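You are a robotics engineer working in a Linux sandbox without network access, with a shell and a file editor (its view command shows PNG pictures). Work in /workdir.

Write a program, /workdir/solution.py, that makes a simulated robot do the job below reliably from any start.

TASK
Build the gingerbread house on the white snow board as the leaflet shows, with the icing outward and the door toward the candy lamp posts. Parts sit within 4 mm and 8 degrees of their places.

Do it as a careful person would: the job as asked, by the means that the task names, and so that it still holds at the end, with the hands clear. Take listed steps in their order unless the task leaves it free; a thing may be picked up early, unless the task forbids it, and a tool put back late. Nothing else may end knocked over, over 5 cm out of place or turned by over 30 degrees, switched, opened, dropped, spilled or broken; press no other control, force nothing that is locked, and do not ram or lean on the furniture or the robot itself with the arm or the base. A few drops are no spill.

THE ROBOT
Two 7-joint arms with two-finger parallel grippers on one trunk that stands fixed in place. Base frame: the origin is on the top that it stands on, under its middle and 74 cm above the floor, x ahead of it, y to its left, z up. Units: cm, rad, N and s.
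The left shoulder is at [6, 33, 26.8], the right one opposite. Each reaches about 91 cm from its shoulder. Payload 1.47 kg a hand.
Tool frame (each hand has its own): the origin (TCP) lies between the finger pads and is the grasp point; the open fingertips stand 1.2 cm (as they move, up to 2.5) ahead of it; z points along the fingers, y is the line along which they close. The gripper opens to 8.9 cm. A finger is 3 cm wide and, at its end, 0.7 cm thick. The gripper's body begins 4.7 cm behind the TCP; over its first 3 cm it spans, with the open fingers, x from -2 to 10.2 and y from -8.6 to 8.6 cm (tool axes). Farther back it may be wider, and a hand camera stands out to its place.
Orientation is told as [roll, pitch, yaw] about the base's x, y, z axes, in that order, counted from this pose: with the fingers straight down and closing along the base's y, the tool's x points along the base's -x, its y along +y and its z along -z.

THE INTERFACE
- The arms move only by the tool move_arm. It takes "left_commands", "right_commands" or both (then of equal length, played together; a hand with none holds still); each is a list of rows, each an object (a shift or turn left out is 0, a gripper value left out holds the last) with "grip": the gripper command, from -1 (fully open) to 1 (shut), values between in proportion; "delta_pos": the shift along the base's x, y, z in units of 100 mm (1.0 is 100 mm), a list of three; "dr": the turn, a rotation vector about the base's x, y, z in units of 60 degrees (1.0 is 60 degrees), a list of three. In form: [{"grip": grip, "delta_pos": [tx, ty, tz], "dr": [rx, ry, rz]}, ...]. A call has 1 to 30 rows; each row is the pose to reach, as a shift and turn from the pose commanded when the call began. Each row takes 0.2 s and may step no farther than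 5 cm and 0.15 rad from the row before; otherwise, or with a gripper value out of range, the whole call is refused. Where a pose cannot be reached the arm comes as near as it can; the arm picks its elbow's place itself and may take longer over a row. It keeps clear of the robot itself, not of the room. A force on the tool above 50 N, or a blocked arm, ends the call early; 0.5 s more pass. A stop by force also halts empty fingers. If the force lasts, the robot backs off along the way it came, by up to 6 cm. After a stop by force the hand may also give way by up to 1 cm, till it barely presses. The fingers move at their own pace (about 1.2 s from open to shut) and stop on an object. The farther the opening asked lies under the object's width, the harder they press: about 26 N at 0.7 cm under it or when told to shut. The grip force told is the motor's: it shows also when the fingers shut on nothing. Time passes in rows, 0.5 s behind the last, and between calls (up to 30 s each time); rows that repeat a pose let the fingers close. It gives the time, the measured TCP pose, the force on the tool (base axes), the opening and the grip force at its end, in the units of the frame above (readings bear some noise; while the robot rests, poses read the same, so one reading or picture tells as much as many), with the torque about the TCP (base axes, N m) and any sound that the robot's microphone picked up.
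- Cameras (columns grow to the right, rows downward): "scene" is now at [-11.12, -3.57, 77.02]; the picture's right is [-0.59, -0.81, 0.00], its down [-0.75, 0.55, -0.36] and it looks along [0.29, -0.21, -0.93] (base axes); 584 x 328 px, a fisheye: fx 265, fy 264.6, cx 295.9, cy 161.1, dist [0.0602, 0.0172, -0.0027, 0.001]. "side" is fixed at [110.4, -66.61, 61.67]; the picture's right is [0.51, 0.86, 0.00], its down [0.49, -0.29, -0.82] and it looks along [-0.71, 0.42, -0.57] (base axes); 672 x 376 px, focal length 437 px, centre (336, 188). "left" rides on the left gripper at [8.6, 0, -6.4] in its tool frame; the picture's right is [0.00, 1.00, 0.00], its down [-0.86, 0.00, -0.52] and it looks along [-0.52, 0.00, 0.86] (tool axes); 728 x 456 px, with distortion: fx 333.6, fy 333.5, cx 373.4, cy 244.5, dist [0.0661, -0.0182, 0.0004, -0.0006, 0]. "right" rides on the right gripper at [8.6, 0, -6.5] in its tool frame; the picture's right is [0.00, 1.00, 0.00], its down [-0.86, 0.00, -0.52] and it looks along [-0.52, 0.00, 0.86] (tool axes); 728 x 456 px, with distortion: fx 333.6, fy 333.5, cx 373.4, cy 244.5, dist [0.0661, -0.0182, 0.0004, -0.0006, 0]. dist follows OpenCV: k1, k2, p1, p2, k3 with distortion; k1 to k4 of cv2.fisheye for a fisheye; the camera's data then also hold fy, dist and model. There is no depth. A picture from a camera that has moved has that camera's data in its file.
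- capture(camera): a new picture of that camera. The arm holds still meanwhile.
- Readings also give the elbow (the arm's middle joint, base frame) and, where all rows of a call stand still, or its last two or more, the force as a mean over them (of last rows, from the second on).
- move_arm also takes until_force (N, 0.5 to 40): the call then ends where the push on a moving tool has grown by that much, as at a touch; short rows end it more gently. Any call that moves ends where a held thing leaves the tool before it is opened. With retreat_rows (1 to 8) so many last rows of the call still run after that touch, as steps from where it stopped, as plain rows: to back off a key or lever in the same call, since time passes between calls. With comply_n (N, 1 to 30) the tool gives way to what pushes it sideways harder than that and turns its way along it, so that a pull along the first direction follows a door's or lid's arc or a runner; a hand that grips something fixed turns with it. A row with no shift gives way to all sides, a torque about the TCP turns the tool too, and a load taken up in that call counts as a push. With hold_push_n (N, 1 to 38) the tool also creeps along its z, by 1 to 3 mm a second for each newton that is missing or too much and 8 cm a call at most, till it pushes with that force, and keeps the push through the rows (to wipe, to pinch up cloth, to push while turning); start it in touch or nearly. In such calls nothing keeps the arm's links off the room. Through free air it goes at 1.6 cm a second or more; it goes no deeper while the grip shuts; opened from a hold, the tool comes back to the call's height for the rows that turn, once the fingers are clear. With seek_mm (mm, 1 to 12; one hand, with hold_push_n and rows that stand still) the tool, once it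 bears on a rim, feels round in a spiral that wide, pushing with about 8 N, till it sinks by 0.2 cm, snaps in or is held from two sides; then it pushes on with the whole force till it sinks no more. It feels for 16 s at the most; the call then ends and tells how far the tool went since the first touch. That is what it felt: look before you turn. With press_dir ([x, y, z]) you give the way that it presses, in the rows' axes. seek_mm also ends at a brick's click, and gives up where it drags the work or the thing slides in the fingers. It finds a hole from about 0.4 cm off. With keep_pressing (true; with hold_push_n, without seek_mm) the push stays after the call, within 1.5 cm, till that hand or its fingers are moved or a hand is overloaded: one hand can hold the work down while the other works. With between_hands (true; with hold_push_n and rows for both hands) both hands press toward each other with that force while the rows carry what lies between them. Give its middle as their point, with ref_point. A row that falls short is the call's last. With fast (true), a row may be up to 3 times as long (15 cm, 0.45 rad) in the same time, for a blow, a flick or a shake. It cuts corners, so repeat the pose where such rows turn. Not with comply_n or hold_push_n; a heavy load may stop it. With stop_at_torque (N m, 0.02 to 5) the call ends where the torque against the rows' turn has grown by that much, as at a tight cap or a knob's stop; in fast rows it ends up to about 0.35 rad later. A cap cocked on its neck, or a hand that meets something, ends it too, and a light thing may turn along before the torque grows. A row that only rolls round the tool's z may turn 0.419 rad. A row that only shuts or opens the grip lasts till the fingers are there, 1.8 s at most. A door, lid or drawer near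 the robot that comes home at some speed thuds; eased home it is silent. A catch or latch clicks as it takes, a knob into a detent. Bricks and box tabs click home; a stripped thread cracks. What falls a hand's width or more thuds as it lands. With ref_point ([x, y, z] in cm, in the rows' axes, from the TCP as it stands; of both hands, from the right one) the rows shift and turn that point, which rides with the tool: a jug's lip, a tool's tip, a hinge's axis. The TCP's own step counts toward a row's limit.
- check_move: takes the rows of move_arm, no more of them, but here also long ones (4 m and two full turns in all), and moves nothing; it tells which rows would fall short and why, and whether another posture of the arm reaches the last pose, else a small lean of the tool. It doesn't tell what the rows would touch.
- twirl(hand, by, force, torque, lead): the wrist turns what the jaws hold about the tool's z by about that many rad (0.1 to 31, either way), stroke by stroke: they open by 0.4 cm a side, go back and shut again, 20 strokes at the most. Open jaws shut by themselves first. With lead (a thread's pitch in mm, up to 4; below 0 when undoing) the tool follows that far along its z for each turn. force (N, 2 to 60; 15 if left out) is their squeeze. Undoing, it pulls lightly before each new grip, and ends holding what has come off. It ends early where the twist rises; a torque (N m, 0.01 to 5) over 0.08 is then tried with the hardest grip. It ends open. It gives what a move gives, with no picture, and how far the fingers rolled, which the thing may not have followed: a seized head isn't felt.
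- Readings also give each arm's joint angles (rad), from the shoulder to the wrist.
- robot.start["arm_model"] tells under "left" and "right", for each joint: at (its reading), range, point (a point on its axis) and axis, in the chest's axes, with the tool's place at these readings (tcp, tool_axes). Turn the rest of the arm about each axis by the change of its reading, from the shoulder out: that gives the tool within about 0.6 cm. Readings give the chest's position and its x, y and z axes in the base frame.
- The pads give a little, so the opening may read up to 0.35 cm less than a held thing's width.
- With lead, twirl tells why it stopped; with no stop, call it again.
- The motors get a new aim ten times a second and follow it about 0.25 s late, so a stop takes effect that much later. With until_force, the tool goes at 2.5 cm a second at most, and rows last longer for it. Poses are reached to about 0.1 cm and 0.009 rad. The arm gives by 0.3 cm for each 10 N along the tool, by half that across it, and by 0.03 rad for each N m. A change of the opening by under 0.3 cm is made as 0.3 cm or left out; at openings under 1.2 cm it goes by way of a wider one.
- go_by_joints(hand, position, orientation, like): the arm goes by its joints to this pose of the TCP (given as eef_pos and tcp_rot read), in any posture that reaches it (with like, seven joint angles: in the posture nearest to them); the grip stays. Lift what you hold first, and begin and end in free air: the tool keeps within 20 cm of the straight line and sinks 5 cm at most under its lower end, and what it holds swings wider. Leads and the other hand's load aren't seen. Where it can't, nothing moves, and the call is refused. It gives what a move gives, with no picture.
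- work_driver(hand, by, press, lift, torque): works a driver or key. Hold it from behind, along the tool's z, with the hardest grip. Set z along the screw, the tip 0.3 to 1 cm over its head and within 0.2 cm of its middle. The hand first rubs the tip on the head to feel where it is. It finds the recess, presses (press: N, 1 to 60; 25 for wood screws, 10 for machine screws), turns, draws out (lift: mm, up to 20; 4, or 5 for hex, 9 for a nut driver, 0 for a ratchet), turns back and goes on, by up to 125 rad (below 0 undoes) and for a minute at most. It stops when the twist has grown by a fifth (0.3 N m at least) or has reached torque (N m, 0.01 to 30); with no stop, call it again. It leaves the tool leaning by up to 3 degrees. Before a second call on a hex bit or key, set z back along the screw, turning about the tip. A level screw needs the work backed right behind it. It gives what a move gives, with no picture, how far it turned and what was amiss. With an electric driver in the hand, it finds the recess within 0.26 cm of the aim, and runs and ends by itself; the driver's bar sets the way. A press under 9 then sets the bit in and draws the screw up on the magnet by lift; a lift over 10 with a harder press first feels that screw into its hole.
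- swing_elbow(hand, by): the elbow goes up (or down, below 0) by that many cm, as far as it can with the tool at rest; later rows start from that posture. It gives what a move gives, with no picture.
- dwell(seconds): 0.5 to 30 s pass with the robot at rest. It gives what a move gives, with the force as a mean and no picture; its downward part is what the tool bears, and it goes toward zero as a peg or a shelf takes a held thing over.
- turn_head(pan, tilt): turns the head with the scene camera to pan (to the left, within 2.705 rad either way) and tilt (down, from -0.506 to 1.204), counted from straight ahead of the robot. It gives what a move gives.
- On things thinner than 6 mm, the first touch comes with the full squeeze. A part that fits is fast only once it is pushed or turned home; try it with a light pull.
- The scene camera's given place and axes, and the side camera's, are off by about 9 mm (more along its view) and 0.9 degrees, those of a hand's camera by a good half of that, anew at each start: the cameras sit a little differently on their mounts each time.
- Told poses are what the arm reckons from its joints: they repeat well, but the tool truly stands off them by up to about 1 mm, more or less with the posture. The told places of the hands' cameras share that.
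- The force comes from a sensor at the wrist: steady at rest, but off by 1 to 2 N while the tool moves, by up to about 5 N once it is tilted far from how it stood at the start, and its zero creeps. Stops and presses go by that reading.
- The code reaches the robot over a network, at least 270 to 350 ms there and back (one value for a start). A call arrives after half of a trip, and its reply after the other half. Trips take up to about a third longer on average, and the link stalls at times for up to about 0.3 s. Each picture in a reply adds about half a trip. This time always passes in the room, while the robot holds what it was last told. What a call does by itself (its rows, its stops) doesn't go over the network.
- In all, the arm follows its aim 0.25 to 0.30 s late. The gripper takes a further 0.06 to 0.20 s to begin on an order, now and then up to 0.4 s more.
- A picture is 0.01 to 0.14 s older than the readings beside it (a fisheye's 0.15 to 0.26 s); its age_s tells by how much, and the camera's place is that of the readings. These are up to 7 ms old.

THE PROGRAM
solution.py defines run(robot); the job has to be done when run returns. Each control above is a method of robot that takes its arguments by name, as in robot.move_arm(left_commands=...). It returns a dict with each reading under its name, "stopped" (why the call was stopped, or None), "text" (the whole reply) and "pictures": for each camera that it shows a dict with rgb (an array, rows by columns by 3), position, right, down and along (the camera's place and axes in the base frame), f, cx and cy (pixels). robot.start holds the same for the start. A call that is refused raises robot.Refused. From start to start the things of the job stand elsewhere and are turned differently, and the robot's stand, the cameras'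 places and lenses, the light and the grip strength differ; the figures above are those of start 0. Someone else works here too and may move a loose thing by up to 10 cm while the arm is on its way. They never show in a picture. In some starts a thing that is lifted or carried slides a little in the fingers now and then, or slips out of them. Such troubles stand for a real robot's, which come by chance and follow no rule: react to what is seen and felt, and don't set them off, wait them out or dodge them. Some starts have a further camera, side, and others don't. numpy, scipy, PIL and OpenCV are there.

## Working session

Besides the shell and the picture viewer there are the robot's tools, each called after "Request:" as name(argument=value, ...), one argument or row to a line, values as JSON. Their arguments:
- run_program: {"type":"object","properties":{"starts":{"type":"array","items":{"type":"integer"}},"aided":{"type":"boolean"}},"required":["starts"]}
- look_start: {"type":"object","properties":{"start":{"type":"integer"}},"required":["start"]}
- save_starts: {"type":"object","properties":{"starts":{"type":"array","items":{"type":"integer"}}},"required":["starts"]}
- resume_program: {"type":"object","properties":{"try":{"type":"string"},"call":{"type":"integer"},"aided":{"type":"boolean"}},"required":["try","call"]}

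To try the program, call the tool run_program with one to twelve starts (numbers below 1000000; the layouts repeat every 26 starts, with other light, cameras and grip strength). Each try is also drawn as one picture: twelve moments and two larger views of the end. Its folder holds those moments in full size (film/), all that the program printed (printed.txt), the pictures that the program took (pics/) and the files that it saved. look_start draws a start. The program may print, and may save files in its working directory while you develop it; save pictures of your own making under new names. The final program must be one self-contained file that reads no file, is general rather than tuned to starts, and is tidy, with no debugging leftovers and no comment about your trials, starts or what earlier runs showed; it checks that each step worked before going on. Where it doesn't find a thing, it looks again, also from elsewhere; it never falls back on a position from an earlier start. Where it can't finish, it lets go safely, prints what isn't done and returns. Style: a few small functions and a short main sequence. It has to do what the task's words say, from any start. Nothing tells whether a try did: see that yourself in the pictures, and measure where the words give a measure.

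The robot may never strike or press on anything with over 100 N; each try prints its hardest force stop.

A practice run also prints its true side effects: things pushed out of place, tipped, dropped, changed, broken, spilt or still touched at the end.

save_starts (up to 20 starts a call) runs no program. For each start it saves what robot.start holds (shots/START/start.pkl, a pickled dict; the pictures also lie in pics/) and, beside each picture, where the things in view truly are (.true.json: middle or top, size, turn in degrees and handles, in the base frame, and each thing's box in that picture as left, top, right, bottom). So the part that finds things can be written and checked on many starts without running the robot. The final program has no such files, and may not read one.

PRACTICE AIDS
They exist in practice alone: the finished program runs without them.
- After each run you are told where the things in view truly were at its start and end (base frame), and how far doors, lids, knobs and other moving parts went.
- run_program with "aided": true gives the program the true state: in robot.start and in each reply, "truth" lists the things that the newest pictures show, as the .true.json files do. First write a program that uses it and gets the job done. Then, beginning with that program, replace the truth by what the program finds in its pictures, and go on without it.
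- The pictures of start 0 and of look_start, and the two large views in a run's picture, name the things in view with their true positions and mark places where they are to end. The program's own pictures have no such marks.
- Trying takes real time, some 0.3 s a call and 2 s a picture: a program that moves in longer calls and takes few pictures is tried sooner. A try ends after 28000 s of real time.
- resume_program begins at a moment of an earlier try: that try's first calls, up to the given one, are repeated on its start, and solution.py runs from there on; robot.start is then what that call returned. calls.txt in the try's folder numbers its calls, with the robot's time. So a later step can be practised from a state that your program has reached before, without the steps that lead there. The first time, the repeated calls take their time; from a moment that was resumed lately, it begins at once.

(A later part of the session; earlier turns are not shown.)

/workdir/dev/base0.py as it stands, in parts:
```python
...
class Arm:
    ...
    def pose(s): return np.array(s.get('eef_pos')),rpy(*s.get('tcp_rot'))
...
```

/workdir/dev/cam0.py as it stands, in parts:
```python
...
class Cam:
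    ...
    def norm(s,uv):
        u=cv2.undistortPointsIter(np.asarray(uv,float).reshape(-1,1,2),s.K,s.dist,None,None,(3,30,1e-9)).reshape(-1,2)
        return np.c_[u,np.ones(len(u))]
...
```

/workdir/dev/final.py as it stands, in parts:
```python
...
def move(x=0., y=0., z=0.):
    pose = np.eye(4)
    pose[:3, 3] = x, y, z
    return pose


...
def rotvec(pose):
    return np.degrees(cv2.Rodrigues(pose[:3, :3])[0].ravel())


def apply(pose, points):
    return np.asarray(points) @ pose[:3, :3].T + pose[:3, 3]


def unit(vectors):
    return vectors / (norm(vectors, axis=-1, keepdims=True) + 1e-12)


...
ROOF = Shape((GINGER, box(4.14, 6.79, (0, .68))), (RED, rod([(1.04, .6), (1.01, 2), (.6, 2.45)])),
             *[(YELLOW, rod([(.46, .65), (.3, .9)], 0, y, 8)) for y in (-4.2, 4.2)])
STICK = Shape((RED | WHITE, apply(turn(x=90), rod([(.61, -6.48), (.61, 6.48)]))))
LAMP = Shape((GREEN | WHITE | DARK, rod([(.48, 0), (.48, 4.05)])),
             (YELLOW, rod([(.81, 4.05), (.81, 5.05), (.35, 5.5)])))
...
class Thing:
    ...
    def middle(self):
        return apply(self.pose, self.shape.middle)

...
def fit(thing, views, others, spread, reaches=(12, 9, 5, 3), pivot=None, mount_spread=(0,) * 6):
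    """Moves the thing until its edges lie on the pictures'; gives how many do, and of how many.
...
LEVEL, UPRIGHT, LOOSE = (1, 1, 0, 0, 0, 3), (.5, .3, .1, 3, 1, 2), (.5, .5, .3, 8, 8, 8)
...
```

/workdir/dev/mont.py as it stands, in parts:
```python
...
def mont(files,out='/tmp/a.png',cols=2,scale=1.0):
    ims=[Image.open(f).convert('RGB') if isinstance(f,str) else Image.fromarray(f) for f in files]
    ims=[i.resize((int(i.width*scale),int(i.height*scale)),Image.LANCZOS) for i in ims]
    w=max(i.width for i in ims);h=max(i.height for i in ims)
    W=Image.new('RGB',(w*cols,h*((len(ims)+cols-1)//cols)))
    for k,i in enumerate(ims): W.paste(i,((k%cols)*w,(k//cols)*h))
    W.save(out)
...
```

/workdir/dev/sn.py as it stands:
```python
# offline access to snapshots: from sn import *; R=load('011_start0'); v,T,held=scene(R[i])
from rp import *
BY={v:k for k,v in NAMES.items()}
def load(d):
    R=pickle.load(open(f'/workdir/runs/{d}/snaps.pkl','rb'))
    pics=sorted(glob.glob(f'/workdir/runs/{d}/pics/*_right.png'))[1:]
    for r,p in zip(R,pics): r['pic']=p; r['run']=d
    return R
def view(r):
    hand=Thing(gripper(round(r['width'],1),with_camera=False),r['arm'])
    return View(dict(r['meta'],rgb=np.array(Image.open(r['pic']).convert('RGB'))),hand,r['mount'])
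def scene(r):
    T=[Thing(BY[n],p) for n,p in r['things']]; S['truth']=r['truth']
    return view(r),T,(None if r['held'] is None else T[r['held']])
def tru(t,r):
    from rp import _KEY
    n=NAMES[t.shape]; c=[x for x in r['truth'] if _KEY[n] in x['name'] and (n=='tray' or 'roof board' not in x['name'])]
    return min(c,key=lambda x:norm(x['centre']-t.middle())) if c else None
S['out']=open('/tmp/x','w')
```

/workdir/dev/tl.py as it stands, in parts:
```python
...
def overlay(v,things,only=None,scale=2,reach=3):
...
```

```bash
cd /workdir/dev; cat > c2.py <<'EOF'
from sn import *
def tb(r):
    x=[x for x in r['truth'] if 'snow' in x['name']]
    return x[0] if x else None
def ev(R,mount,spread):
    E=[]
    for r in R:
        if 'regard' not in r['caller'] or not tb(r): continue
        r=dict(r,mount=r['mount'] if mount is None else mount)
        v,T,h=scene(r); B=T[0]; o=[t for t in T if t is not B]
        fit(B,[v],o,spread,reaches=(9,5,3,3)); e=B.middle()[:2]-tb(r)['centre'][:2]
        Y=unit(r['arm'][:2,1]); X=-np.array([Y[1],-Y[0]])*np.sign(np.array([Y[1],-Y[0]])@r['arm'][:2,0])
        E.append([e@X,e@Y,B.pose[2,3]])
    E=np.array(E)[:22]; return 'mean %s sd %s worst %.2f'%(E.mean(0),E.std(0),abs(E[:,0]).max())
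for d in sys.argv[1:]:
    R=load(d); print(d, 'mount',R[8]['mount'][:3,3],rotvec(R[8]['mount']))
    print('  base ',ev(R,None,(.4,.4,0,0,0,1)))
    print('  zfree',ev(R,None,(.4,.4,.3,0,0,1)))
    # recalibrate with the survey and the views up to the first touch, and with all views while the board stands still
    first=[i for i,r in enumerate(R) if 'regard' in r['caller']][0]
    c0=tb(R[1])['centre']
    for name,sel in ('early',R[:first+1]),('all',[r for r in R if tb(r) and abs(np.array(tb(r)['centre'])-c0).max()<.01][:40]):
        V=[view(dict(r,mount=R[8]['mount'])) for r in sel]; v,T,h=scene(R[8]); B=T[0]
        for zs in 0,.3:
            fit(B,V,[],(.3,.3,zs,0,0,1),reaches=(4,3,3),mount_spread=(1,)*6); m=inv(V[0].told)@V[0].pose
            print('  ',name,len(V),'z',round(B.pose[2,3],2),'mount',m[:3,3],rotvec(m),ev(R,m,(.4,.4,zs,0,0,1)))
EOF
python3 c2.py 021_start4 021_start1 > /tmp/c2a & python3 c2.py 021_start101 020_start7 > /tmp/c2b; wait; cat /tmp/c2a /tmp/c2b
```

```text
021_start4 mount [-0.27  0.25 -0.59] [-0.11 -0.13 -0.24]
  base  mean [-0.09  0.03  0.  ] sd [0.1  0.03 0.  ] worst 0.24
  zfree mean [-0.08  0.03 -0.01] sd [0.09 0.03 0.02] worst 0.23
   early 10 z 0.0 mount [-0.25  0.29 -0.58] [-0.03 -0.17 -0.24] mean [-0.06  0.04  0.  ] sd [0.09 0.03 0.  ] worst 0.20
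   early 10 z -0.06 mount [-0.25  0.24 -0.54] [-0.08 -0.15 -0.24] mean [-0.06  0.04 -0.06] sd [0.09 0.03 0.02] worst 0.20
   all 18 z 0.0 mount [-0.26  0.34 -0.57] [ 0.05 -0.14 -0.28] mean [-0.04  0.03  0.  ] sd [0.08 0.03 0.  ] worst 0.16
   all 18 z -0.09 mount [-0.26  0.25 -0.51] [-0.04 -0.13 -0.27] mean [-0.04  0.03 -0.09] sd [0.08 0.03 0.02] worst 0.17
021_start1 mount [ 0.13 -0.39  0.03] [-0.09 -0.15 -0.42]
  base  mean [-0.08 -0.03  0.  ] sd [0.05 0.05 0.  ] worst 0.17
  zfree mean [-0.05 -0.02 -0.03] sd [0.04 0.05 0.02] worst 0.17
   early 10 z 0.0 mount [ 0.14 -0.36  0.02] [-0.05 -0.17 -0.42] mean [-0.07 -0.02  0.  ] sd [0.05 0.05 0.  ] worst 0.17
   early 10 z 0.0 mount [ 0.15 -0.36  0.02] [-0.05 -0.18 -0.42] mean [-0.05 -0.01 -0.02] sd [0.04 0.05 0.02] worst 0.16
   all 18 z 0.0 mount [ 0.15 -0.32  0.02] [ 0.02 -0.17 -0.46] mean [-0.04 -0.01  0.  ] sd [0.05 0.05 0.  ] worst 0.16
   all 18 z -0.03 mount [ 0.15 -0.36  0.05] [-0.02 -0.17 -0.46] mean [-0.03 -0.01 -0.04] sd [0.04 0.05 0.02] worst 0.15
021_start101 mount [ 0.68 -0.41 -0.79] [-0.26 -0.    0.24]
  base  mean [-0.02  0.05  0.  ] sd [0.06 0.04 0.  ] worst 0.12
  zfree mean [-0.03  0.06  0.01] sd [0.06 0.04 0.02] worst 0.15
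   early 10 z 0.0 mount [ 0.68 -0.39 -0.78] [-0.23 -0.    0.24] mean [-0.01  0.05  0.  ] sd [0.06 0.04 0.  ] worst 0.12
   early 10 z -0.06 mount [ 0.67 -0.45 -0.73] [-0.28  0.01  0.24] mean [-0.01  0.05 -0.06] sd [0.05 0.04 0.02] worst 0.10
   all 24 z 0.0 mount [ 0.64 -0.41 -0.79] [-0.26  0.04  0.25] mean [-0.02  0.03  0.  ] sd [0.06 0.04 0.  ] worst 0.13
   all 24 z -0.04 mount [ 0.64 -0.45 -0.75] [-0.29  0.05  0.25] mean [-0.02  0.04 -0.04] sd [0.06 0.04 0.02] worst 0.13
020_start7 mount [-0.35  0.15  0.28] [-0.01  0.06 -0.12]
  base  mean [-0.08 -0.02  0.  ] sd [0.03 0.02 0.  ] worst 0.17
  zfree mean [-0.09 -0.01  0.02] sd [0.03 0.02 0.02] worst 0.18
   early 10 z 0.0 mount [-0.35  0.17  0.28] [ 0.03  0.05 -0.12] mean [-0.07 -0.01  0.  ] sd [0.03 0.02 0.  ] worst 0.15
   early 10 z -0.14 mount [-0.36  0.12  0.42] [ 0.03  0.06 -0.11] mean [-0.04 -0.01 -0.13] sd [0.02 0.02 0.02] worst 0.10
   all 40 z 0.0 mount [-0.36  0.18  0.29] [ 0.04  0.06 -0.13] mean [-0.06 -0.01  0.  ] sd [0.03 0.02 0.  ] worst 0.15
   all 40 z -0.1 mount [-0.35  0.13  0.37] [ 0.01  0.05 -0.11] mean [-0.06 -0.01 -0.08] sd [0.02 0.02 0.02] worst 0.13
```

```bash
cd /workdir/dev; cat > s1.py <<'EOF'
from sn import *
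ims=[]
R={r['n']:r for r in load('021_start4')}
reg=[n for n,r in R.items() if 'regard' in r['caller']]
for n in (287,reg[7]):
    r=R[n]; v,T,h=scene(r); B=T[0]; x=[x for x in r['truth'] if 'snow' in x['name']][0]
    print(n,x['centre'],x['yaw'],B.middle())
    B.pose=move(*(np.array(x['centre'])-B.middle())*(1,1,0))@B.pose
    im=overlay(v,T,[B],scale=2,reach=6); ims.append(im[:700])
mont(ims,'/tmp/a.png',1)
EOF
python3 s1.py
```

```text
287 [48.9, -23.0, 1.2] 3.0 [ 48.92 -23.16   1.25]
138 [48.9, -23.0, 1.2] 3.0 [ 48.9  -23.13   1.25]
```

View /tmp/a.png

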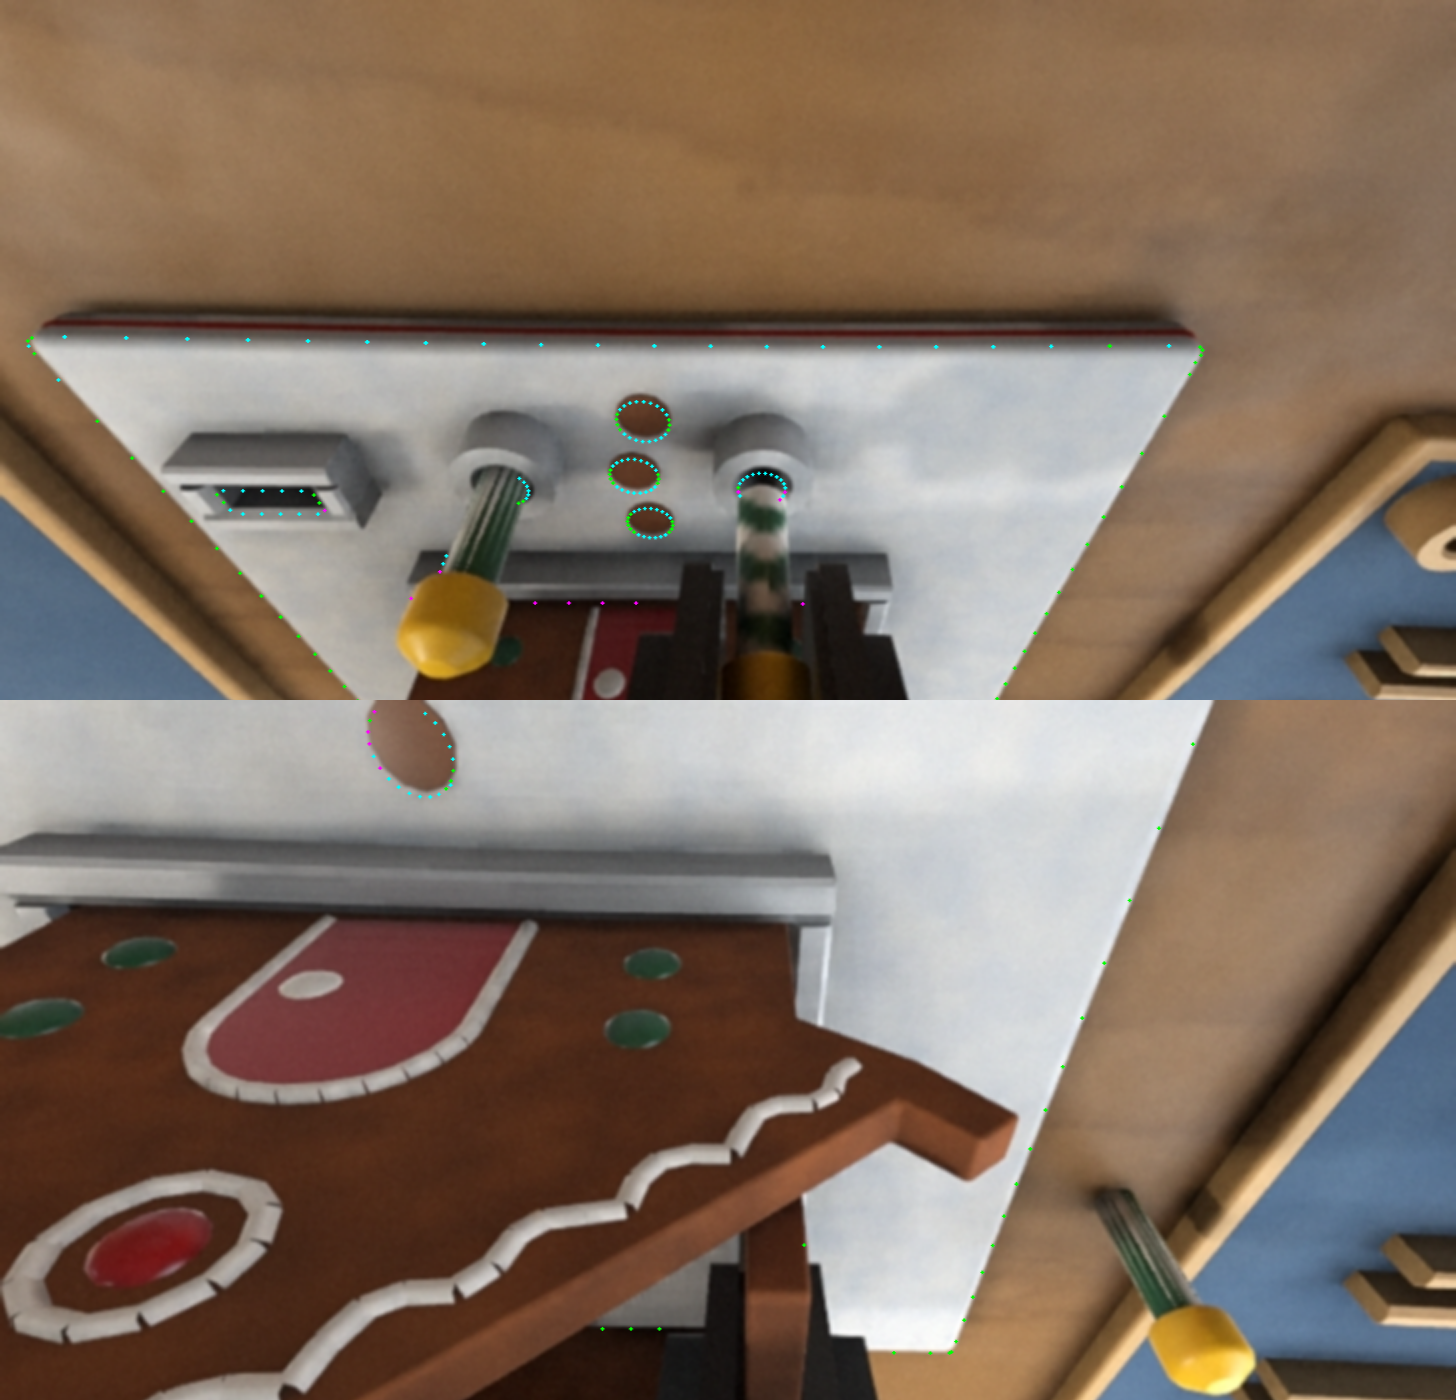

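```bash
cd /workdir/dev; cat > c3.py <<'EOF'
from sn import *
import collections
E=collections.defaultdict(list)
for d in sys.argv[1:]:
    R=load(d)
    for i,(a,b) in enumerate(zip(R,R[1:])):
        if not (a['caller'].startswith('pick') and b['caller'].startswith('pick')): continue
        if d.startswith('020') and i>12 and i<len(R)-40: continue
        va,T,_=scene(a); vb=view(b)
        tip=apply(b['arm'],(0,0,4)); P=min(T[3:],key=lambda t:norm(t.middle()-tip)); x=tru(P,b)
        if x is None or norm(x['centre']-P.middle())>1: continue
        O=[t for t in T if t is not P]; p0=P.pose; loose=P.shape in (ROOF,STICK,LAMP)
        Y=unit(b['arm'][:2,1]); X=-np.array([Y[1],-Y[0]])*np.sign(np.array([Y[1],-Y[0]])@b['arm'][:2,0])
        def e(): q=P.middle()-x['centre']; return [q[:2]@X,q[:2]@Y,q[2]]
        row=e()
        for V in [va],[va],[vb],[va,vb]: fit(P,V,O,LOOSE if loose else UPRIGHT)
        row+=e(); P.pose=p0
        for V in [va],[va,vb]: fit(P,V,O,(.3,.3,0,2,2,3) if loose else (.3,.3,0,1,1,2),pivot=move(*P.middle()))
        row+=e()
        E[NAMES[P.shape]].append(row)
        if P.shape is LAMP: print(d,a['n'],np.array(row))
for k,v in E.items(): v=np.array(v); print(k,len(v),'\n mean',v.mean(0),'\n sd  ',v.std(0))
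EOF
python3 c3.py 021_start4 021_start1 021_start101 021_start0 019_start1 019_start4 019_start7 020_start7 020_start4 020_start1
```

```text
021_start4 240 [ 0.09  0.01 -0.02  0.16  0.04 -0.25  0.03  0.04 -0.02]
021_start4 273 [ 0.06  0.04 -0.01  0.14  0.02 -0.14  0.02  0.02 -0.01]
021_start4 389 [ 0.04 -0.02  0.12  0.11  0.09 -0.08 -0.06  0.08  0.12]
021_start1 240 [-0.07  0.03  0.03 -0.17  0.01  0.08 -0.13  0.01  0.03]
021_start1 272 [ 0.08  0.05 -0.02  0.06  0.04 -0.13 -0.08  0.03 -0.02]
021_start101 282 [ 0.03  0.02  0.01  0.03  0.09 -0.02  0.01  0.09  0.01]
021_start101 314 [ 0.04 -0.15 -0.04  0.08  0.01 -0.08  0.04 -0.01 -0.04]
019_start1 25 [-0.02 -0.05  0.01 -0.06 -0.08  0.02 -0.05 -0.08  0.01]
019_start1 112 [ 0.04 -0.02 -0.05  0.04  0.06 -0.08  0.01  0.06 -0.05]
019_start4 25 [ 0.02  0.08 -0.   -0.01  0.06 -0.02 -0.02  0.06 -0.  ]
019_start4 114 [-0.03 -0.08 -0.   -0.01 -0.06 -0.12 -0.05 -0.06 -0.  ]
019_start7 25 [ 0.    0.03 -0.   -0.11  0.03 -0.02 -0.01 -0.01 -0.  ]
020_start7 196 [-0.01  0.03 -0.   -0.16  0.03  0.07 -0.02  0.01 -0.  ]
020_start4 199 [ 0.06  0.07 -0.01  0.    0.07  0.02  0.02  0.06 -0.01]
020_start1 194 [-0.03 -0.06 -0.01 -0.1  -0.09  0.04 -0.06 -0.09 -0.01]
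window 4 
 mean [-0.   -0.04  0.02 -0.01  0.02  0.07  0.02  0.02  0.02] 
 sd   [0.02 0.04 0.02 0.04 0.04 0.03 0.04 0.04 0.02]
door 4 
 mean [-0.01  0.05  0.04 -0.04 -0.02  0.08 -0.03  0.01  0.04] 
 sd   [0.02 0.04 0.01 0.01 0.09 0.03 0.02 0.04 0.01]
side 8 
 mean [-0.01  0.11 -0.05  0.01  0.04 -0.06  0.    0.05 -0.05] 
 sd   [0.03 0.1  0.01 0.05 0.04 0.02 0.05 0.04 0.01]
roof 9 
 mean [-0.02  0.   -0.06 -0.03  0.03 -0.01  0.    0.03 -0.06] 
 sd   [0.09 0.04 0.02 0.09 0.06 0.09 0.08 0.06 0.02]
stick 3 
 mean [ 0.06  0.02  0.31 -0.08  0.06  0.18 -0.11  0.07  0.31] 
 sd   [0.07 0.07 0.34 0.03 0.08 0.24 0.04 0.09 0.34]
lamp 15 
 mean [ 0.02 -0.   -0.   -0.    0.02 -0.05 -0.02  0.02 -0.  ] 
 sd   [0.04 0.06 0.04 0.1  0.05 0.09 0.05 0.05 0.04]
fir 8 
 mean [-0.01  0.05 -0.02 -0.05  0.06 -0.   -0.03  0.05 -0.02] 
 sd   [0.04 0.03 0.02 0.03 0.03 0.03 0.03 0.02 0.02]
```

```bash
cd /workdir/dev; cat src/a_geometry.py src/b_models.py src/c_vision.py
```

```text
"""Builds the gingerbread house with the right arm, guided by its hand camera.

Every thing is a union of coloured convex solids. These models are fitted to the edges in the
pictures, and they tell where the hand has room. Poses are 4 x 4 matrices; units are cm and degrees.
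"""
import functools
import heapq
import itertools
from collections import Counter, namedtuple

import cv2
import numpy as np
from numpy.linalg import inv, norm
from scipy import ndimage
from scipy.spatial import ConvexHull

ANY, WHITE, DARK, GINGER, BLUE, RED, YELLOW, GREEN, GRIPPER = 0, *(1 << n for n in range(8))

# ---------------------------------------------------------------- geometry


def move(x=0., y=0., z=0.):
    pose = np.eye(4)
    pose[:3, 3] = x, y, z
    return pose


def turn(x=0., y=0., z=0.):
    pose = np.eye(4)
    pose[:3, :3] = cv2.Rodrigues(np.radians([x, y, z]))[0]
    return pose


def up(pose, height):
    return move(z=height) @ pose


def rotvec(pose):
    return np.degrees(cv2.Rodrigues(pose[:3, :3])[0].ravel())


def apply(pose, points):
    return np.asarray(points) @ pose[:3, :3].T + pose[:3, 3]


def unit(vectors):
    return vectors / (norm(vectors, axis=-1, keepdims=True) + 1e-12)


def box(xs, ys, zs):
    """Corners of a box; a single number stands for plus and minus that much."""
    return np.array(list(itertools.product(*[s if np.ndim(s) else (-s, s) for s in (xs, ys, zs)])), float)


def bevelled(xs, ys, zs):
    """Corners of a box with bevelled top edges."""
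    inward = np.array([.2, -.2])
    return np.vstack([box(xs, ys, (zs[0], zs[1] - .2)), box(xs + inward, ys + inward, zs)])


def plate(half_outline, ys=(-.35, .35), sides=(-1, 1)):
    """Corners of an upright plate, from its outline (x, z) on one side of the middle."""
    return np.array([(s * x, y, z) for x, z in half_outline for s in sides for y in ys], float)


def rod(profile, x=0., y=0., facets=12):
    """Corners of an upright round thing, from its profile (radius, z)."""
    angles = (np.arange(facets) + .5) * 2 * np.pi / facets
    return np.array([(x + r * np.cos(a), y + r * np.sin(a), z) for r, z in profile for a in angles])


class Shape:
    """A union of convex solids, each given as (colour, corners)."""

    def __init__(self, *solids):
        planes, edges, marks = [], [], []
        for colour, corners in solids:
            first = len(edges)
            hull = ConvexHull(corners)
            planes.append(np.unique(hull.equations.round(4) + 0., axis=0))
            for i, k in np.argwhere(hull.neighbors > np.arange(len(hull.neighbors))[:, None]):
                normals = hull.equations[[i, hull.neighbors[i, k]], :3]
                if normals[0] @ normals[1] < .999:
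                    a, b = corners[np.delete(hull.simplices[i], k)]
                    count = int(1 + 3 * norm(b - a) ** .6)
                    edges += [(a + (b - a) * (j + .5) / count, unit(b - a), *normals) for j in range(count)]
            marks += [(*(.8 * edge[0] + .2 * corners.mean(0)), colour & ~(WHITE | DARK)) for edge in edges[first::4]]
        self.planes = np.vstack(planes).astype(np.float32)
        self.firsts = np.cumsum([0] + [len(p) for p in planes[:-1]])
        self.colours = np.array([colour for colour, _ in solids])
        self.edges, self.marks = np.array(edges), np.array(marks)
        corners = np.vstack([corners for _, corners in solids])
        self.middle = (corners.min(0) + corners.max(0)) / 2
        self.radius = norm(corners - self.middle, axis=1).max()

    def cast(self, origin, rays):
        """Distance, colour and normal of the first face that each ray meets."""
        slope = self.planes[:, :3] @ rays.T.astype(np.float32) + np.float32(1e-9)
        depth = -(self.planes @ np.float32([*origin, 1]))[:, None] / slope
        front = np.where(slope < 0, depth, -np.inf)
        enter = np.maximum.reduceat(front, self.firsts)
        leave = np.minimum.reduceat(np.where(slope > 0, depth, np.inf), self.firsts)
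        enter[(enter > leave) | (enter < 0)] = np.inf
        first = enter.min(0)
        return first, self.colours[enter.argmin(0)], self.planes[(front == first).argmax(0), :3]

    def distance(self, points):
        """About how far each point lies outside the shape (below 0 inside)."""
        heights = self.planes[:, :3] @ points.T.astype(np.float32) + self.planes[:, 3:]
        return np.maximum.reduceat(heights, self.firsts).min(0)


# ---------------------------------------------------------------- the things

HSV_RANGES = {  # hue in degrees, saturation and value from 0 to 1
    WHITE: ((0, 360), (0, .25), (.33, 1)),
    DARK: ((0, 360), (0, 1), (0, .36)),
    GINGER: ((6, 27), (.3, 1), (.04, 1)),
    BLUE: ((190, 230), (.25, 1), (.08, 1)),
    RED: ((-25, 7), (.25, 1), (.12, 1)),
    YELLOW: ((38, 65), (.58, 1), (.13, 1)),
    GREEN: ((85, 175), (.22, 1), (.08, 1)),
}
FACE = (-.4, 0)  # icing lies on a wall's -y side
GABLE = [(GINGER, box(5.48, .345, (0, 3.95))), (GINGER, plate([(5.48, 3.95), (7.09, 5.29), (.3, 11)]))] + [
    (GINGER, plate([(7.09, 5.29), (7.72, 6.06), (7.24, 6.47), (6.58, 5.69)], sides=[s])) for s in (-1, 1)]
WINDOW_GABLE = Shape(*GABLE, (YELLOW | WHITE, box(1.8, FACE, (3.2, 6.9))))
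DOOR_GABLE = Shape(*GABLE, (RED | WHITE, plate([(1.6, .6), (1.6, 4.7), (1.15, 5.65), (0, 6.15)], FACE)))
SIDE_WALL = Shape((GINGER, box(4.98, .345, (0, 6.28))),
                  *[(YELLOW | WHITE, box((s, s * 3.6), FACE, (2.25, 5))) for s in (-1, 1)])
TIERS = np.array([[(2.6, 1.6), (1.25, 3.3)], [(2, 3.3), (.9, 4.9)], [(1.4, 4.9), (.2, 6.5)]])
FIR = Shape((GINGER, box(.97, .345, (0, 1.6))), (GINGER, plate([(.2, 6.5), (0, 6.8)])),
            *[(GINGER, plate(tier)) for tier in TIERS],
            *[(GREEN, plate(tier - (.2, 0), (-.37, .37))) for tier in TIERS])
ROOF = Shape((GINGER, box(4.14, 6.79, (0, .68))), (RED, rod([(1.04, .6), (1.01, 2), (.6, 2.45)])),
             *[(YELLOW, rod([(.46, .65), (.3, .9)], 0, y, 8)) for y in (-4.2, 4.2)])
STICK = Shape((RED | WHITE, apply(turn(x=90), rod([(.61, -6.48), (.61, 6.48)]))))
LAMP = Shape((GREEN | WHITE | DARK, rod([(.48, 0), (.48, 4.05)])),
             (YELLOW, rod([(.81, 4.05), (.81, 5.05), (.35, 5.5)])))
SOCKETS, SLOT = [(2.8, -7.8), (-2.8, -7.8)], (8, -7.2)
BOARD = Shape(
    (WHITE, bevelled((-11.48, 11.48), (-10.48, 10.48), (.85, 1.26))), (ANY, box(11.48, 10.48, (0, .85))),
    (DARK, box(5.53, (-3.33, 8.33), (1.2, 2.24))), (WHITE, bevelled((-4.75, 4.75), (-2.54, 7.54), (1.2, 2.5))),
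    *[(WHITE, bevelled(xs, (-4.1, 9.1), (1.2, 2.44))) for xs in ((-6.35, -5.53), (5.53, 6.35))],
    *[(WHITE, bevelled((-6.35, 6.35), ys, (1.2, 2.44))) for ys in ((-4.1, -3.33), (8.33, 9.1))],
    *[(GINGER, rod([(.59, 1.1), (.59, 1.28)], *at)) for at in ((0, -5.4), (.2, -7.1), (-.2, -8.8))],
    *[(WHITE, rod([(1.1, 1.2), (1.1, 2.34)], *at)) for at in SOCKETS],
    *[(DARK, rod([(.53, 2), (.53, 2.35)], *at)) for at in SOCKETS],
    (WHITE, box(1.8, 1.15, (1.2, 2.24)) + (*SLOT, 0)), (DARK, box(1.01, .38, (2, 2.25)) + (*SLOT, 0)))
RACK_SLOTS = (11.2, 5.6, 0, -5.6, -11.2)
RACK = Shape((ANY, box(8.5, 13.75, (0, .99))), (BLUE, box(7.9, 13.15, (.5, 1))),
             *[(ANY, box(4 if y > -9 else 1.6, (y + s * .5, y + s), (.9, 2.33)))
               for y in RACK_SLOTS for s in (-1, 1)],
             *[(ANY, rod([(1.15, .9), (1.15, 2.25)], x, -11.8, 8)) for x in (-6.6, 6.6)])
TRAY = Shape((ANY, box(8.5, 14.25, (0, .99))), (BLUE, box(7.9, 13.65, (.5, 1))),
             *[(ANY, box((x - .4, x + .4), (-12.7, -9.7), (.9, 2.05))) for x in (-4, 4)])
FIXTURES = Shape((ANY, box((-20, 120), 80, (-10, 0))), (ANY, rod([(5.5, 0), (5.5, 70)])),  # table, mast, arm's foot
                 (ANY, rod([(6.3, 0), (6.3, 1.3)], 6, -33)), (ANY, rod([(5, 0), (5, 30)], 6, -33)))
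TIP = 2.5  # nearly shut fingertips stand this far ahead of the TCP


@functools.cache
def gripper(width, with_camera=True):
    """The hand in its tool frame, opened to this width."""
    gap, tip = width / 2, np.sqrt(30.25 - (width / 2 - .9) ** 2) - 3
    solids = [np.vstack([box(2.2, 5.2, (-4.7, -6)), box(3.6, 4.8, (-15, -16))]), box(3.7, 3.7, (-16, -30))]
    for s in (-1, 1):
        solids += [box(1.5, (s * gap, s * (gap + .65)), (tip - 1, tip)),
                   box(1.5, (s * gap, s * (gap + 1.3)), (tip - 7, tip - 1)),
                   np.array([(x, s * (gap + y), tip - z) for x in (-.6, .6)
                             for y, z in ((1.3, 4.1), (5.1, 6.3), (4.6, 8), (1.3, 6))])]
    return Shape(*[(GRIPPER, corners) for corners in solids + with_camera * [box((2, 10.8), 1.3, (-6.4, -9.7))]])


class Thing:
    """A shape at a pose; the pose is None while the thing isn't found."""

    def __init__(self, shape, pose=None):
        self.shape, self.pose = shape, pose

    def middle(self):
        return apply(self.pose, self.shape.middle)

    def encloses(self, point):
        return norm(point - self.middle()) < 1 or self.shape.distance(apply(inv(self.pose), [point]))[0] < 0

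    def gap(self, other):
        """About how much room there is between the two things."""
        apart = norm(self.middle() - other.middle()) - self.shape.radius - other.shape.radius
        return apart if apart > 3 else min(b.shape.distance(apply(inv(b.pose) @ a.pose, a.shape.edges[:, 0])).min()
                                           for a, b in ((self, other), (other, self)))


# ---------------------------------------------------------------- vision

SIDE = 2.5  # the colours of an edge are read this many pixels to either side of it


def colour_classes(rgb):
    hue, saturation, value = cv2.split(cv2.cvtColor(rgb, cv2.COLOR_RGB2HSV))
    classes = np.zeros(hue.shape, np.uint8)
    for colour, (h, s, v) in HSV_RANGES.items():
        classes[((hue - h[0]) % 360 <= h[1] - h[0]) & (s[0] <= saturation) & (saturation <= s[1])
                & (v[0] <= value) & (value <= v[1])] |= colour
    return classes


class View:
    """A picture of the hand camera; mount is that camera's offset from its told place."""

    def __init__(self, picture, hand, mount):
        self.rgb = cv2.GaussianBlur(np.float32(picture["rgb"] / 255), (0, 0), .7)
        self.classes = colour_classes(self.rgb)
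        self.lens = np.array([[picture["f"], 0, picture["cx"]], [0, picture["fy"], picture["cy"]], [0, 0, 1]])
        self.dist = np.array(picture["dist"], float)
        axes = np.transpose([picture["right"], picture["down"], picture["along"]])
        self.told = move(*picture["position"]) @ turn(*rotvec(axes))
        self.pose, self.hand = self.told @ mount, hand

    def project(self, points, pose=None):
        x, y, z = apply(inv(self.pose if pose is None else pose), points).T
        z = np.maximum(z, .4 * np.hypot(x, y) + 1e-6)
        x, y, (k1, k2, p1, p2) = x / z, y / z, self.dist[:4]
        r = x * x + y * y
        gain = 1 + k1 * r + k2 * r * r + 2 * p1 * y + 2 * p2 * x
        return np.transpose([x * gain + p2 * r, y * gain + p1 * r]) * self.lens.diagonal()[:2] + self.lens[:2, 2]

    def rays(self, pixels):
        flat = cv2.undistortPoints(np.float64(pixels).reshape(-1, 1, 2), self.lens, self.dist)[:, 0]
        return unit(np.c_[flat, np.ones(len(flat))]) @ self.pose[:3, :3].T

    def shows(self, pixels, margin=5):
        return ((pixels > margin) & (pixels < np.array(self.classes.shape[::-1]) - 1 - margin)).all(-1)

    def classes_at(self, points):
        """The colour classes seen at these points, 0 outside the picture."""
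        pixels = self.project(points).round().astype(int)
        shown = self.shows(pixels)
        return self.classes[pixels[:, 1] * shown, pixels[:, 0] * shown] * shown, shown

    def expect(self, pixels, things):
        """Distance, colour and normal of what the things would show at these pixels."""
        rays, eye = self.rays(pixels), self.pose[:3, 3]
        depth, colour, normal = np.full(len(rays), np.inf), np.zeros(len(rays), int), np.zeros(rays.shape)
        for thing in (self.hand, *things):
            near = np.flatnonzero(norm(np.cross(thing.middle() - eye, rays), axis=1) < thing.shape.radius)
            if len(near):
                back = inv(thing.pose)
                d, c, n = thing.shape.cast(apply(back, eye), rays[near] @ back[:3, :3].T)
                first = d < depth[near]
                near = near[first]
                depth[near], colour[near], normal[near] = d[first], c[first], n[first] @ thing.pose[:3, :3].T
        return depth, colour, normal

    def edges(self, thing, others):
        """Points on the thing's edges that should show: place, pixel, normal, the two sides' colours."""
        eye, edges = self.pose[:3, 3], thing.shape.edges
        facing = np.einsum("nkj,nj->nk", edges[:, 2:], apply(inv(thing.pose), eye) - edges[:, 0]) > 0
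        sharp = (edges[:, 2] * edges[:, 3]).sum(1) < .6
        edges = edges[(facing.sum(1) == 1) | (facing.all(1) & sharp)]
        edges = edges[self.shows(self.project(apply(thing.pose, edges[:, 0])))]
        if not len(edges):
            return None
        points = apply(thing.pose, edges[:, 0])
        pixels = self.project(points)
        across = unit(self.project(apply(thing.pose, edges[:, 0] + .01 * edges[:, 1])) - pixels)[:, ::-1] * (1, -1)
        probes = np.vstack([pixels - SIDE * across, pixels + SIDE * across, pixels])
        depth, colour, normal = (np.split(a, 3) for a in self.expect(probes, [thing, *others]))
        crease = (colour[0] == GINGER) & ((normal[0] * normal[1]).sum(1) < .8)
        keep = ((colour[0] != colour[1]) | crease) & (depth[2] > norm(points - eye, axis=1) - .03)
        keep &= (colour[0] != GRIPPER) & (colour[1] != GRIPPER)
        return [a[keep] for a in (edges[:, 0], pixels, across, colour[0], colour[1])] if keep.any() else None

    def match(self, pixels, across, before, after, reach):
        """How far across each expected edge a real one with the right colours lies (nan for none)."""
        steps = np.arange(-reach - 1., reach + 2)

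        def sample(image, shift, how):
            at = np.float32(pixels[:, None] + across[:, None] * (steps + shift)[:, None])
            return cv2.remap(image, at, None, how, borderMode=cv2.BORDER_REPLICATE)

        def fits(shift, own, other):
            seen = sample(self.classes, shift, cv2.INTER_NEAREST)
            return np.where(own[:, None] == ANY, seen & other[:, None] == 0, seen & own[:, None] > 0)

        contrast = norm(sample(self.rgb, .7, cv2.INTER_LINEAR) - sample(self.rgb, -.7, cv2.INTER_LINEAR), axis=2)
        left, mid, right = contrast[:, :-2], contrast[:, 1:-1], contrast[:, 2:]
        good = (mid > left) & (mid >= right) & (mid > .025)
        good &= (fits(-SIDE, before, after) & fits(SIDE, after, before))[:, 1:-1]
        offsets = steps[1:-1] + (right - left) / np.maximum(4 * mid - 2 * left - 2 * right, 1e-6)
        merit = np.where(good, np.minimum(mid, .15) / (1 + (2 * offsets / reach) ** 2), 0)
        return np.where(good.any(1), offsets[np.arange(len(pixels)), merit.argmax(1)], np.nan)


def nudge(x):
    """A small shift (x[:3]), turn (x[3:6]) and stretch along y (x[6])."""
    return move(*x[:3]) @ turn(*x[3:6]) @ np.diag([1, 1 + x[6], 1, 1])


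def fit(thing, views, others, spread, reaches=(12, 9, 5, 3), pivot=None, mount_spread=(0,) * 6):
    """Moves the thing until its edges lie on the pictures'; gives how many do, and of how many.

    spread tells how far it may be off along and about its own axes, mount_spread the same for the camera.
    """
    spread = np.array([*spread, 0][:7] + [*mount_spread, 0], float)
    free, total = np.diag(spread)[spread > 0], 0
    pivot = move(*thing.shape.middle) if pivot is None else inv(thing.pose) @ pivot
    for reach in reaches:
        found = [(view, edges) for view in views if (edges := view.edges(thing, others))]
        if not found:
            return 0, 0
        misses = np.concatenate([view.match(*edges[1:], reach) for view, edges in found])

        def shifts(x):
            pose = thing.pose @ pivot @ nudge(x) @ inv(pivot)
            return np.concatenate([((view.project(apply(pose, e[0]), view.pose @ nudge(x[7:])) - e[1]) * e[2]).sum(1)
                                   for view, e in found])

        ok = ~np.isnan(misses)
        slopes, misses = np.transpose([shifts(x * 1e-3) * 1e3 for x in free])[ok], misses[ok]
        step = np.zeros(len(free))
        for scale in np.geomspace(reach, max(reach / 6, .6), 6):
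            weighted = slopes.T / (1 + ((misses - slopes @ step) / scale) ** 2) ** 2 / (2 * scale) ** 2
            step = np.linalg.solve(weighted @ slopes + np.eye(len(free)), weighted @ misses - total)
        total, x = total + step, step @ free
        thing.pose = thing.pose @ pivot @ nudge(x) @ inv(pivot)
        for view in views if any(mount_spread) else ():
            view.pose = view.pose @ nudge(x[7:])
    return int((abs(misses - slopes @ step) < 1.5).sum()), len(ok)
```

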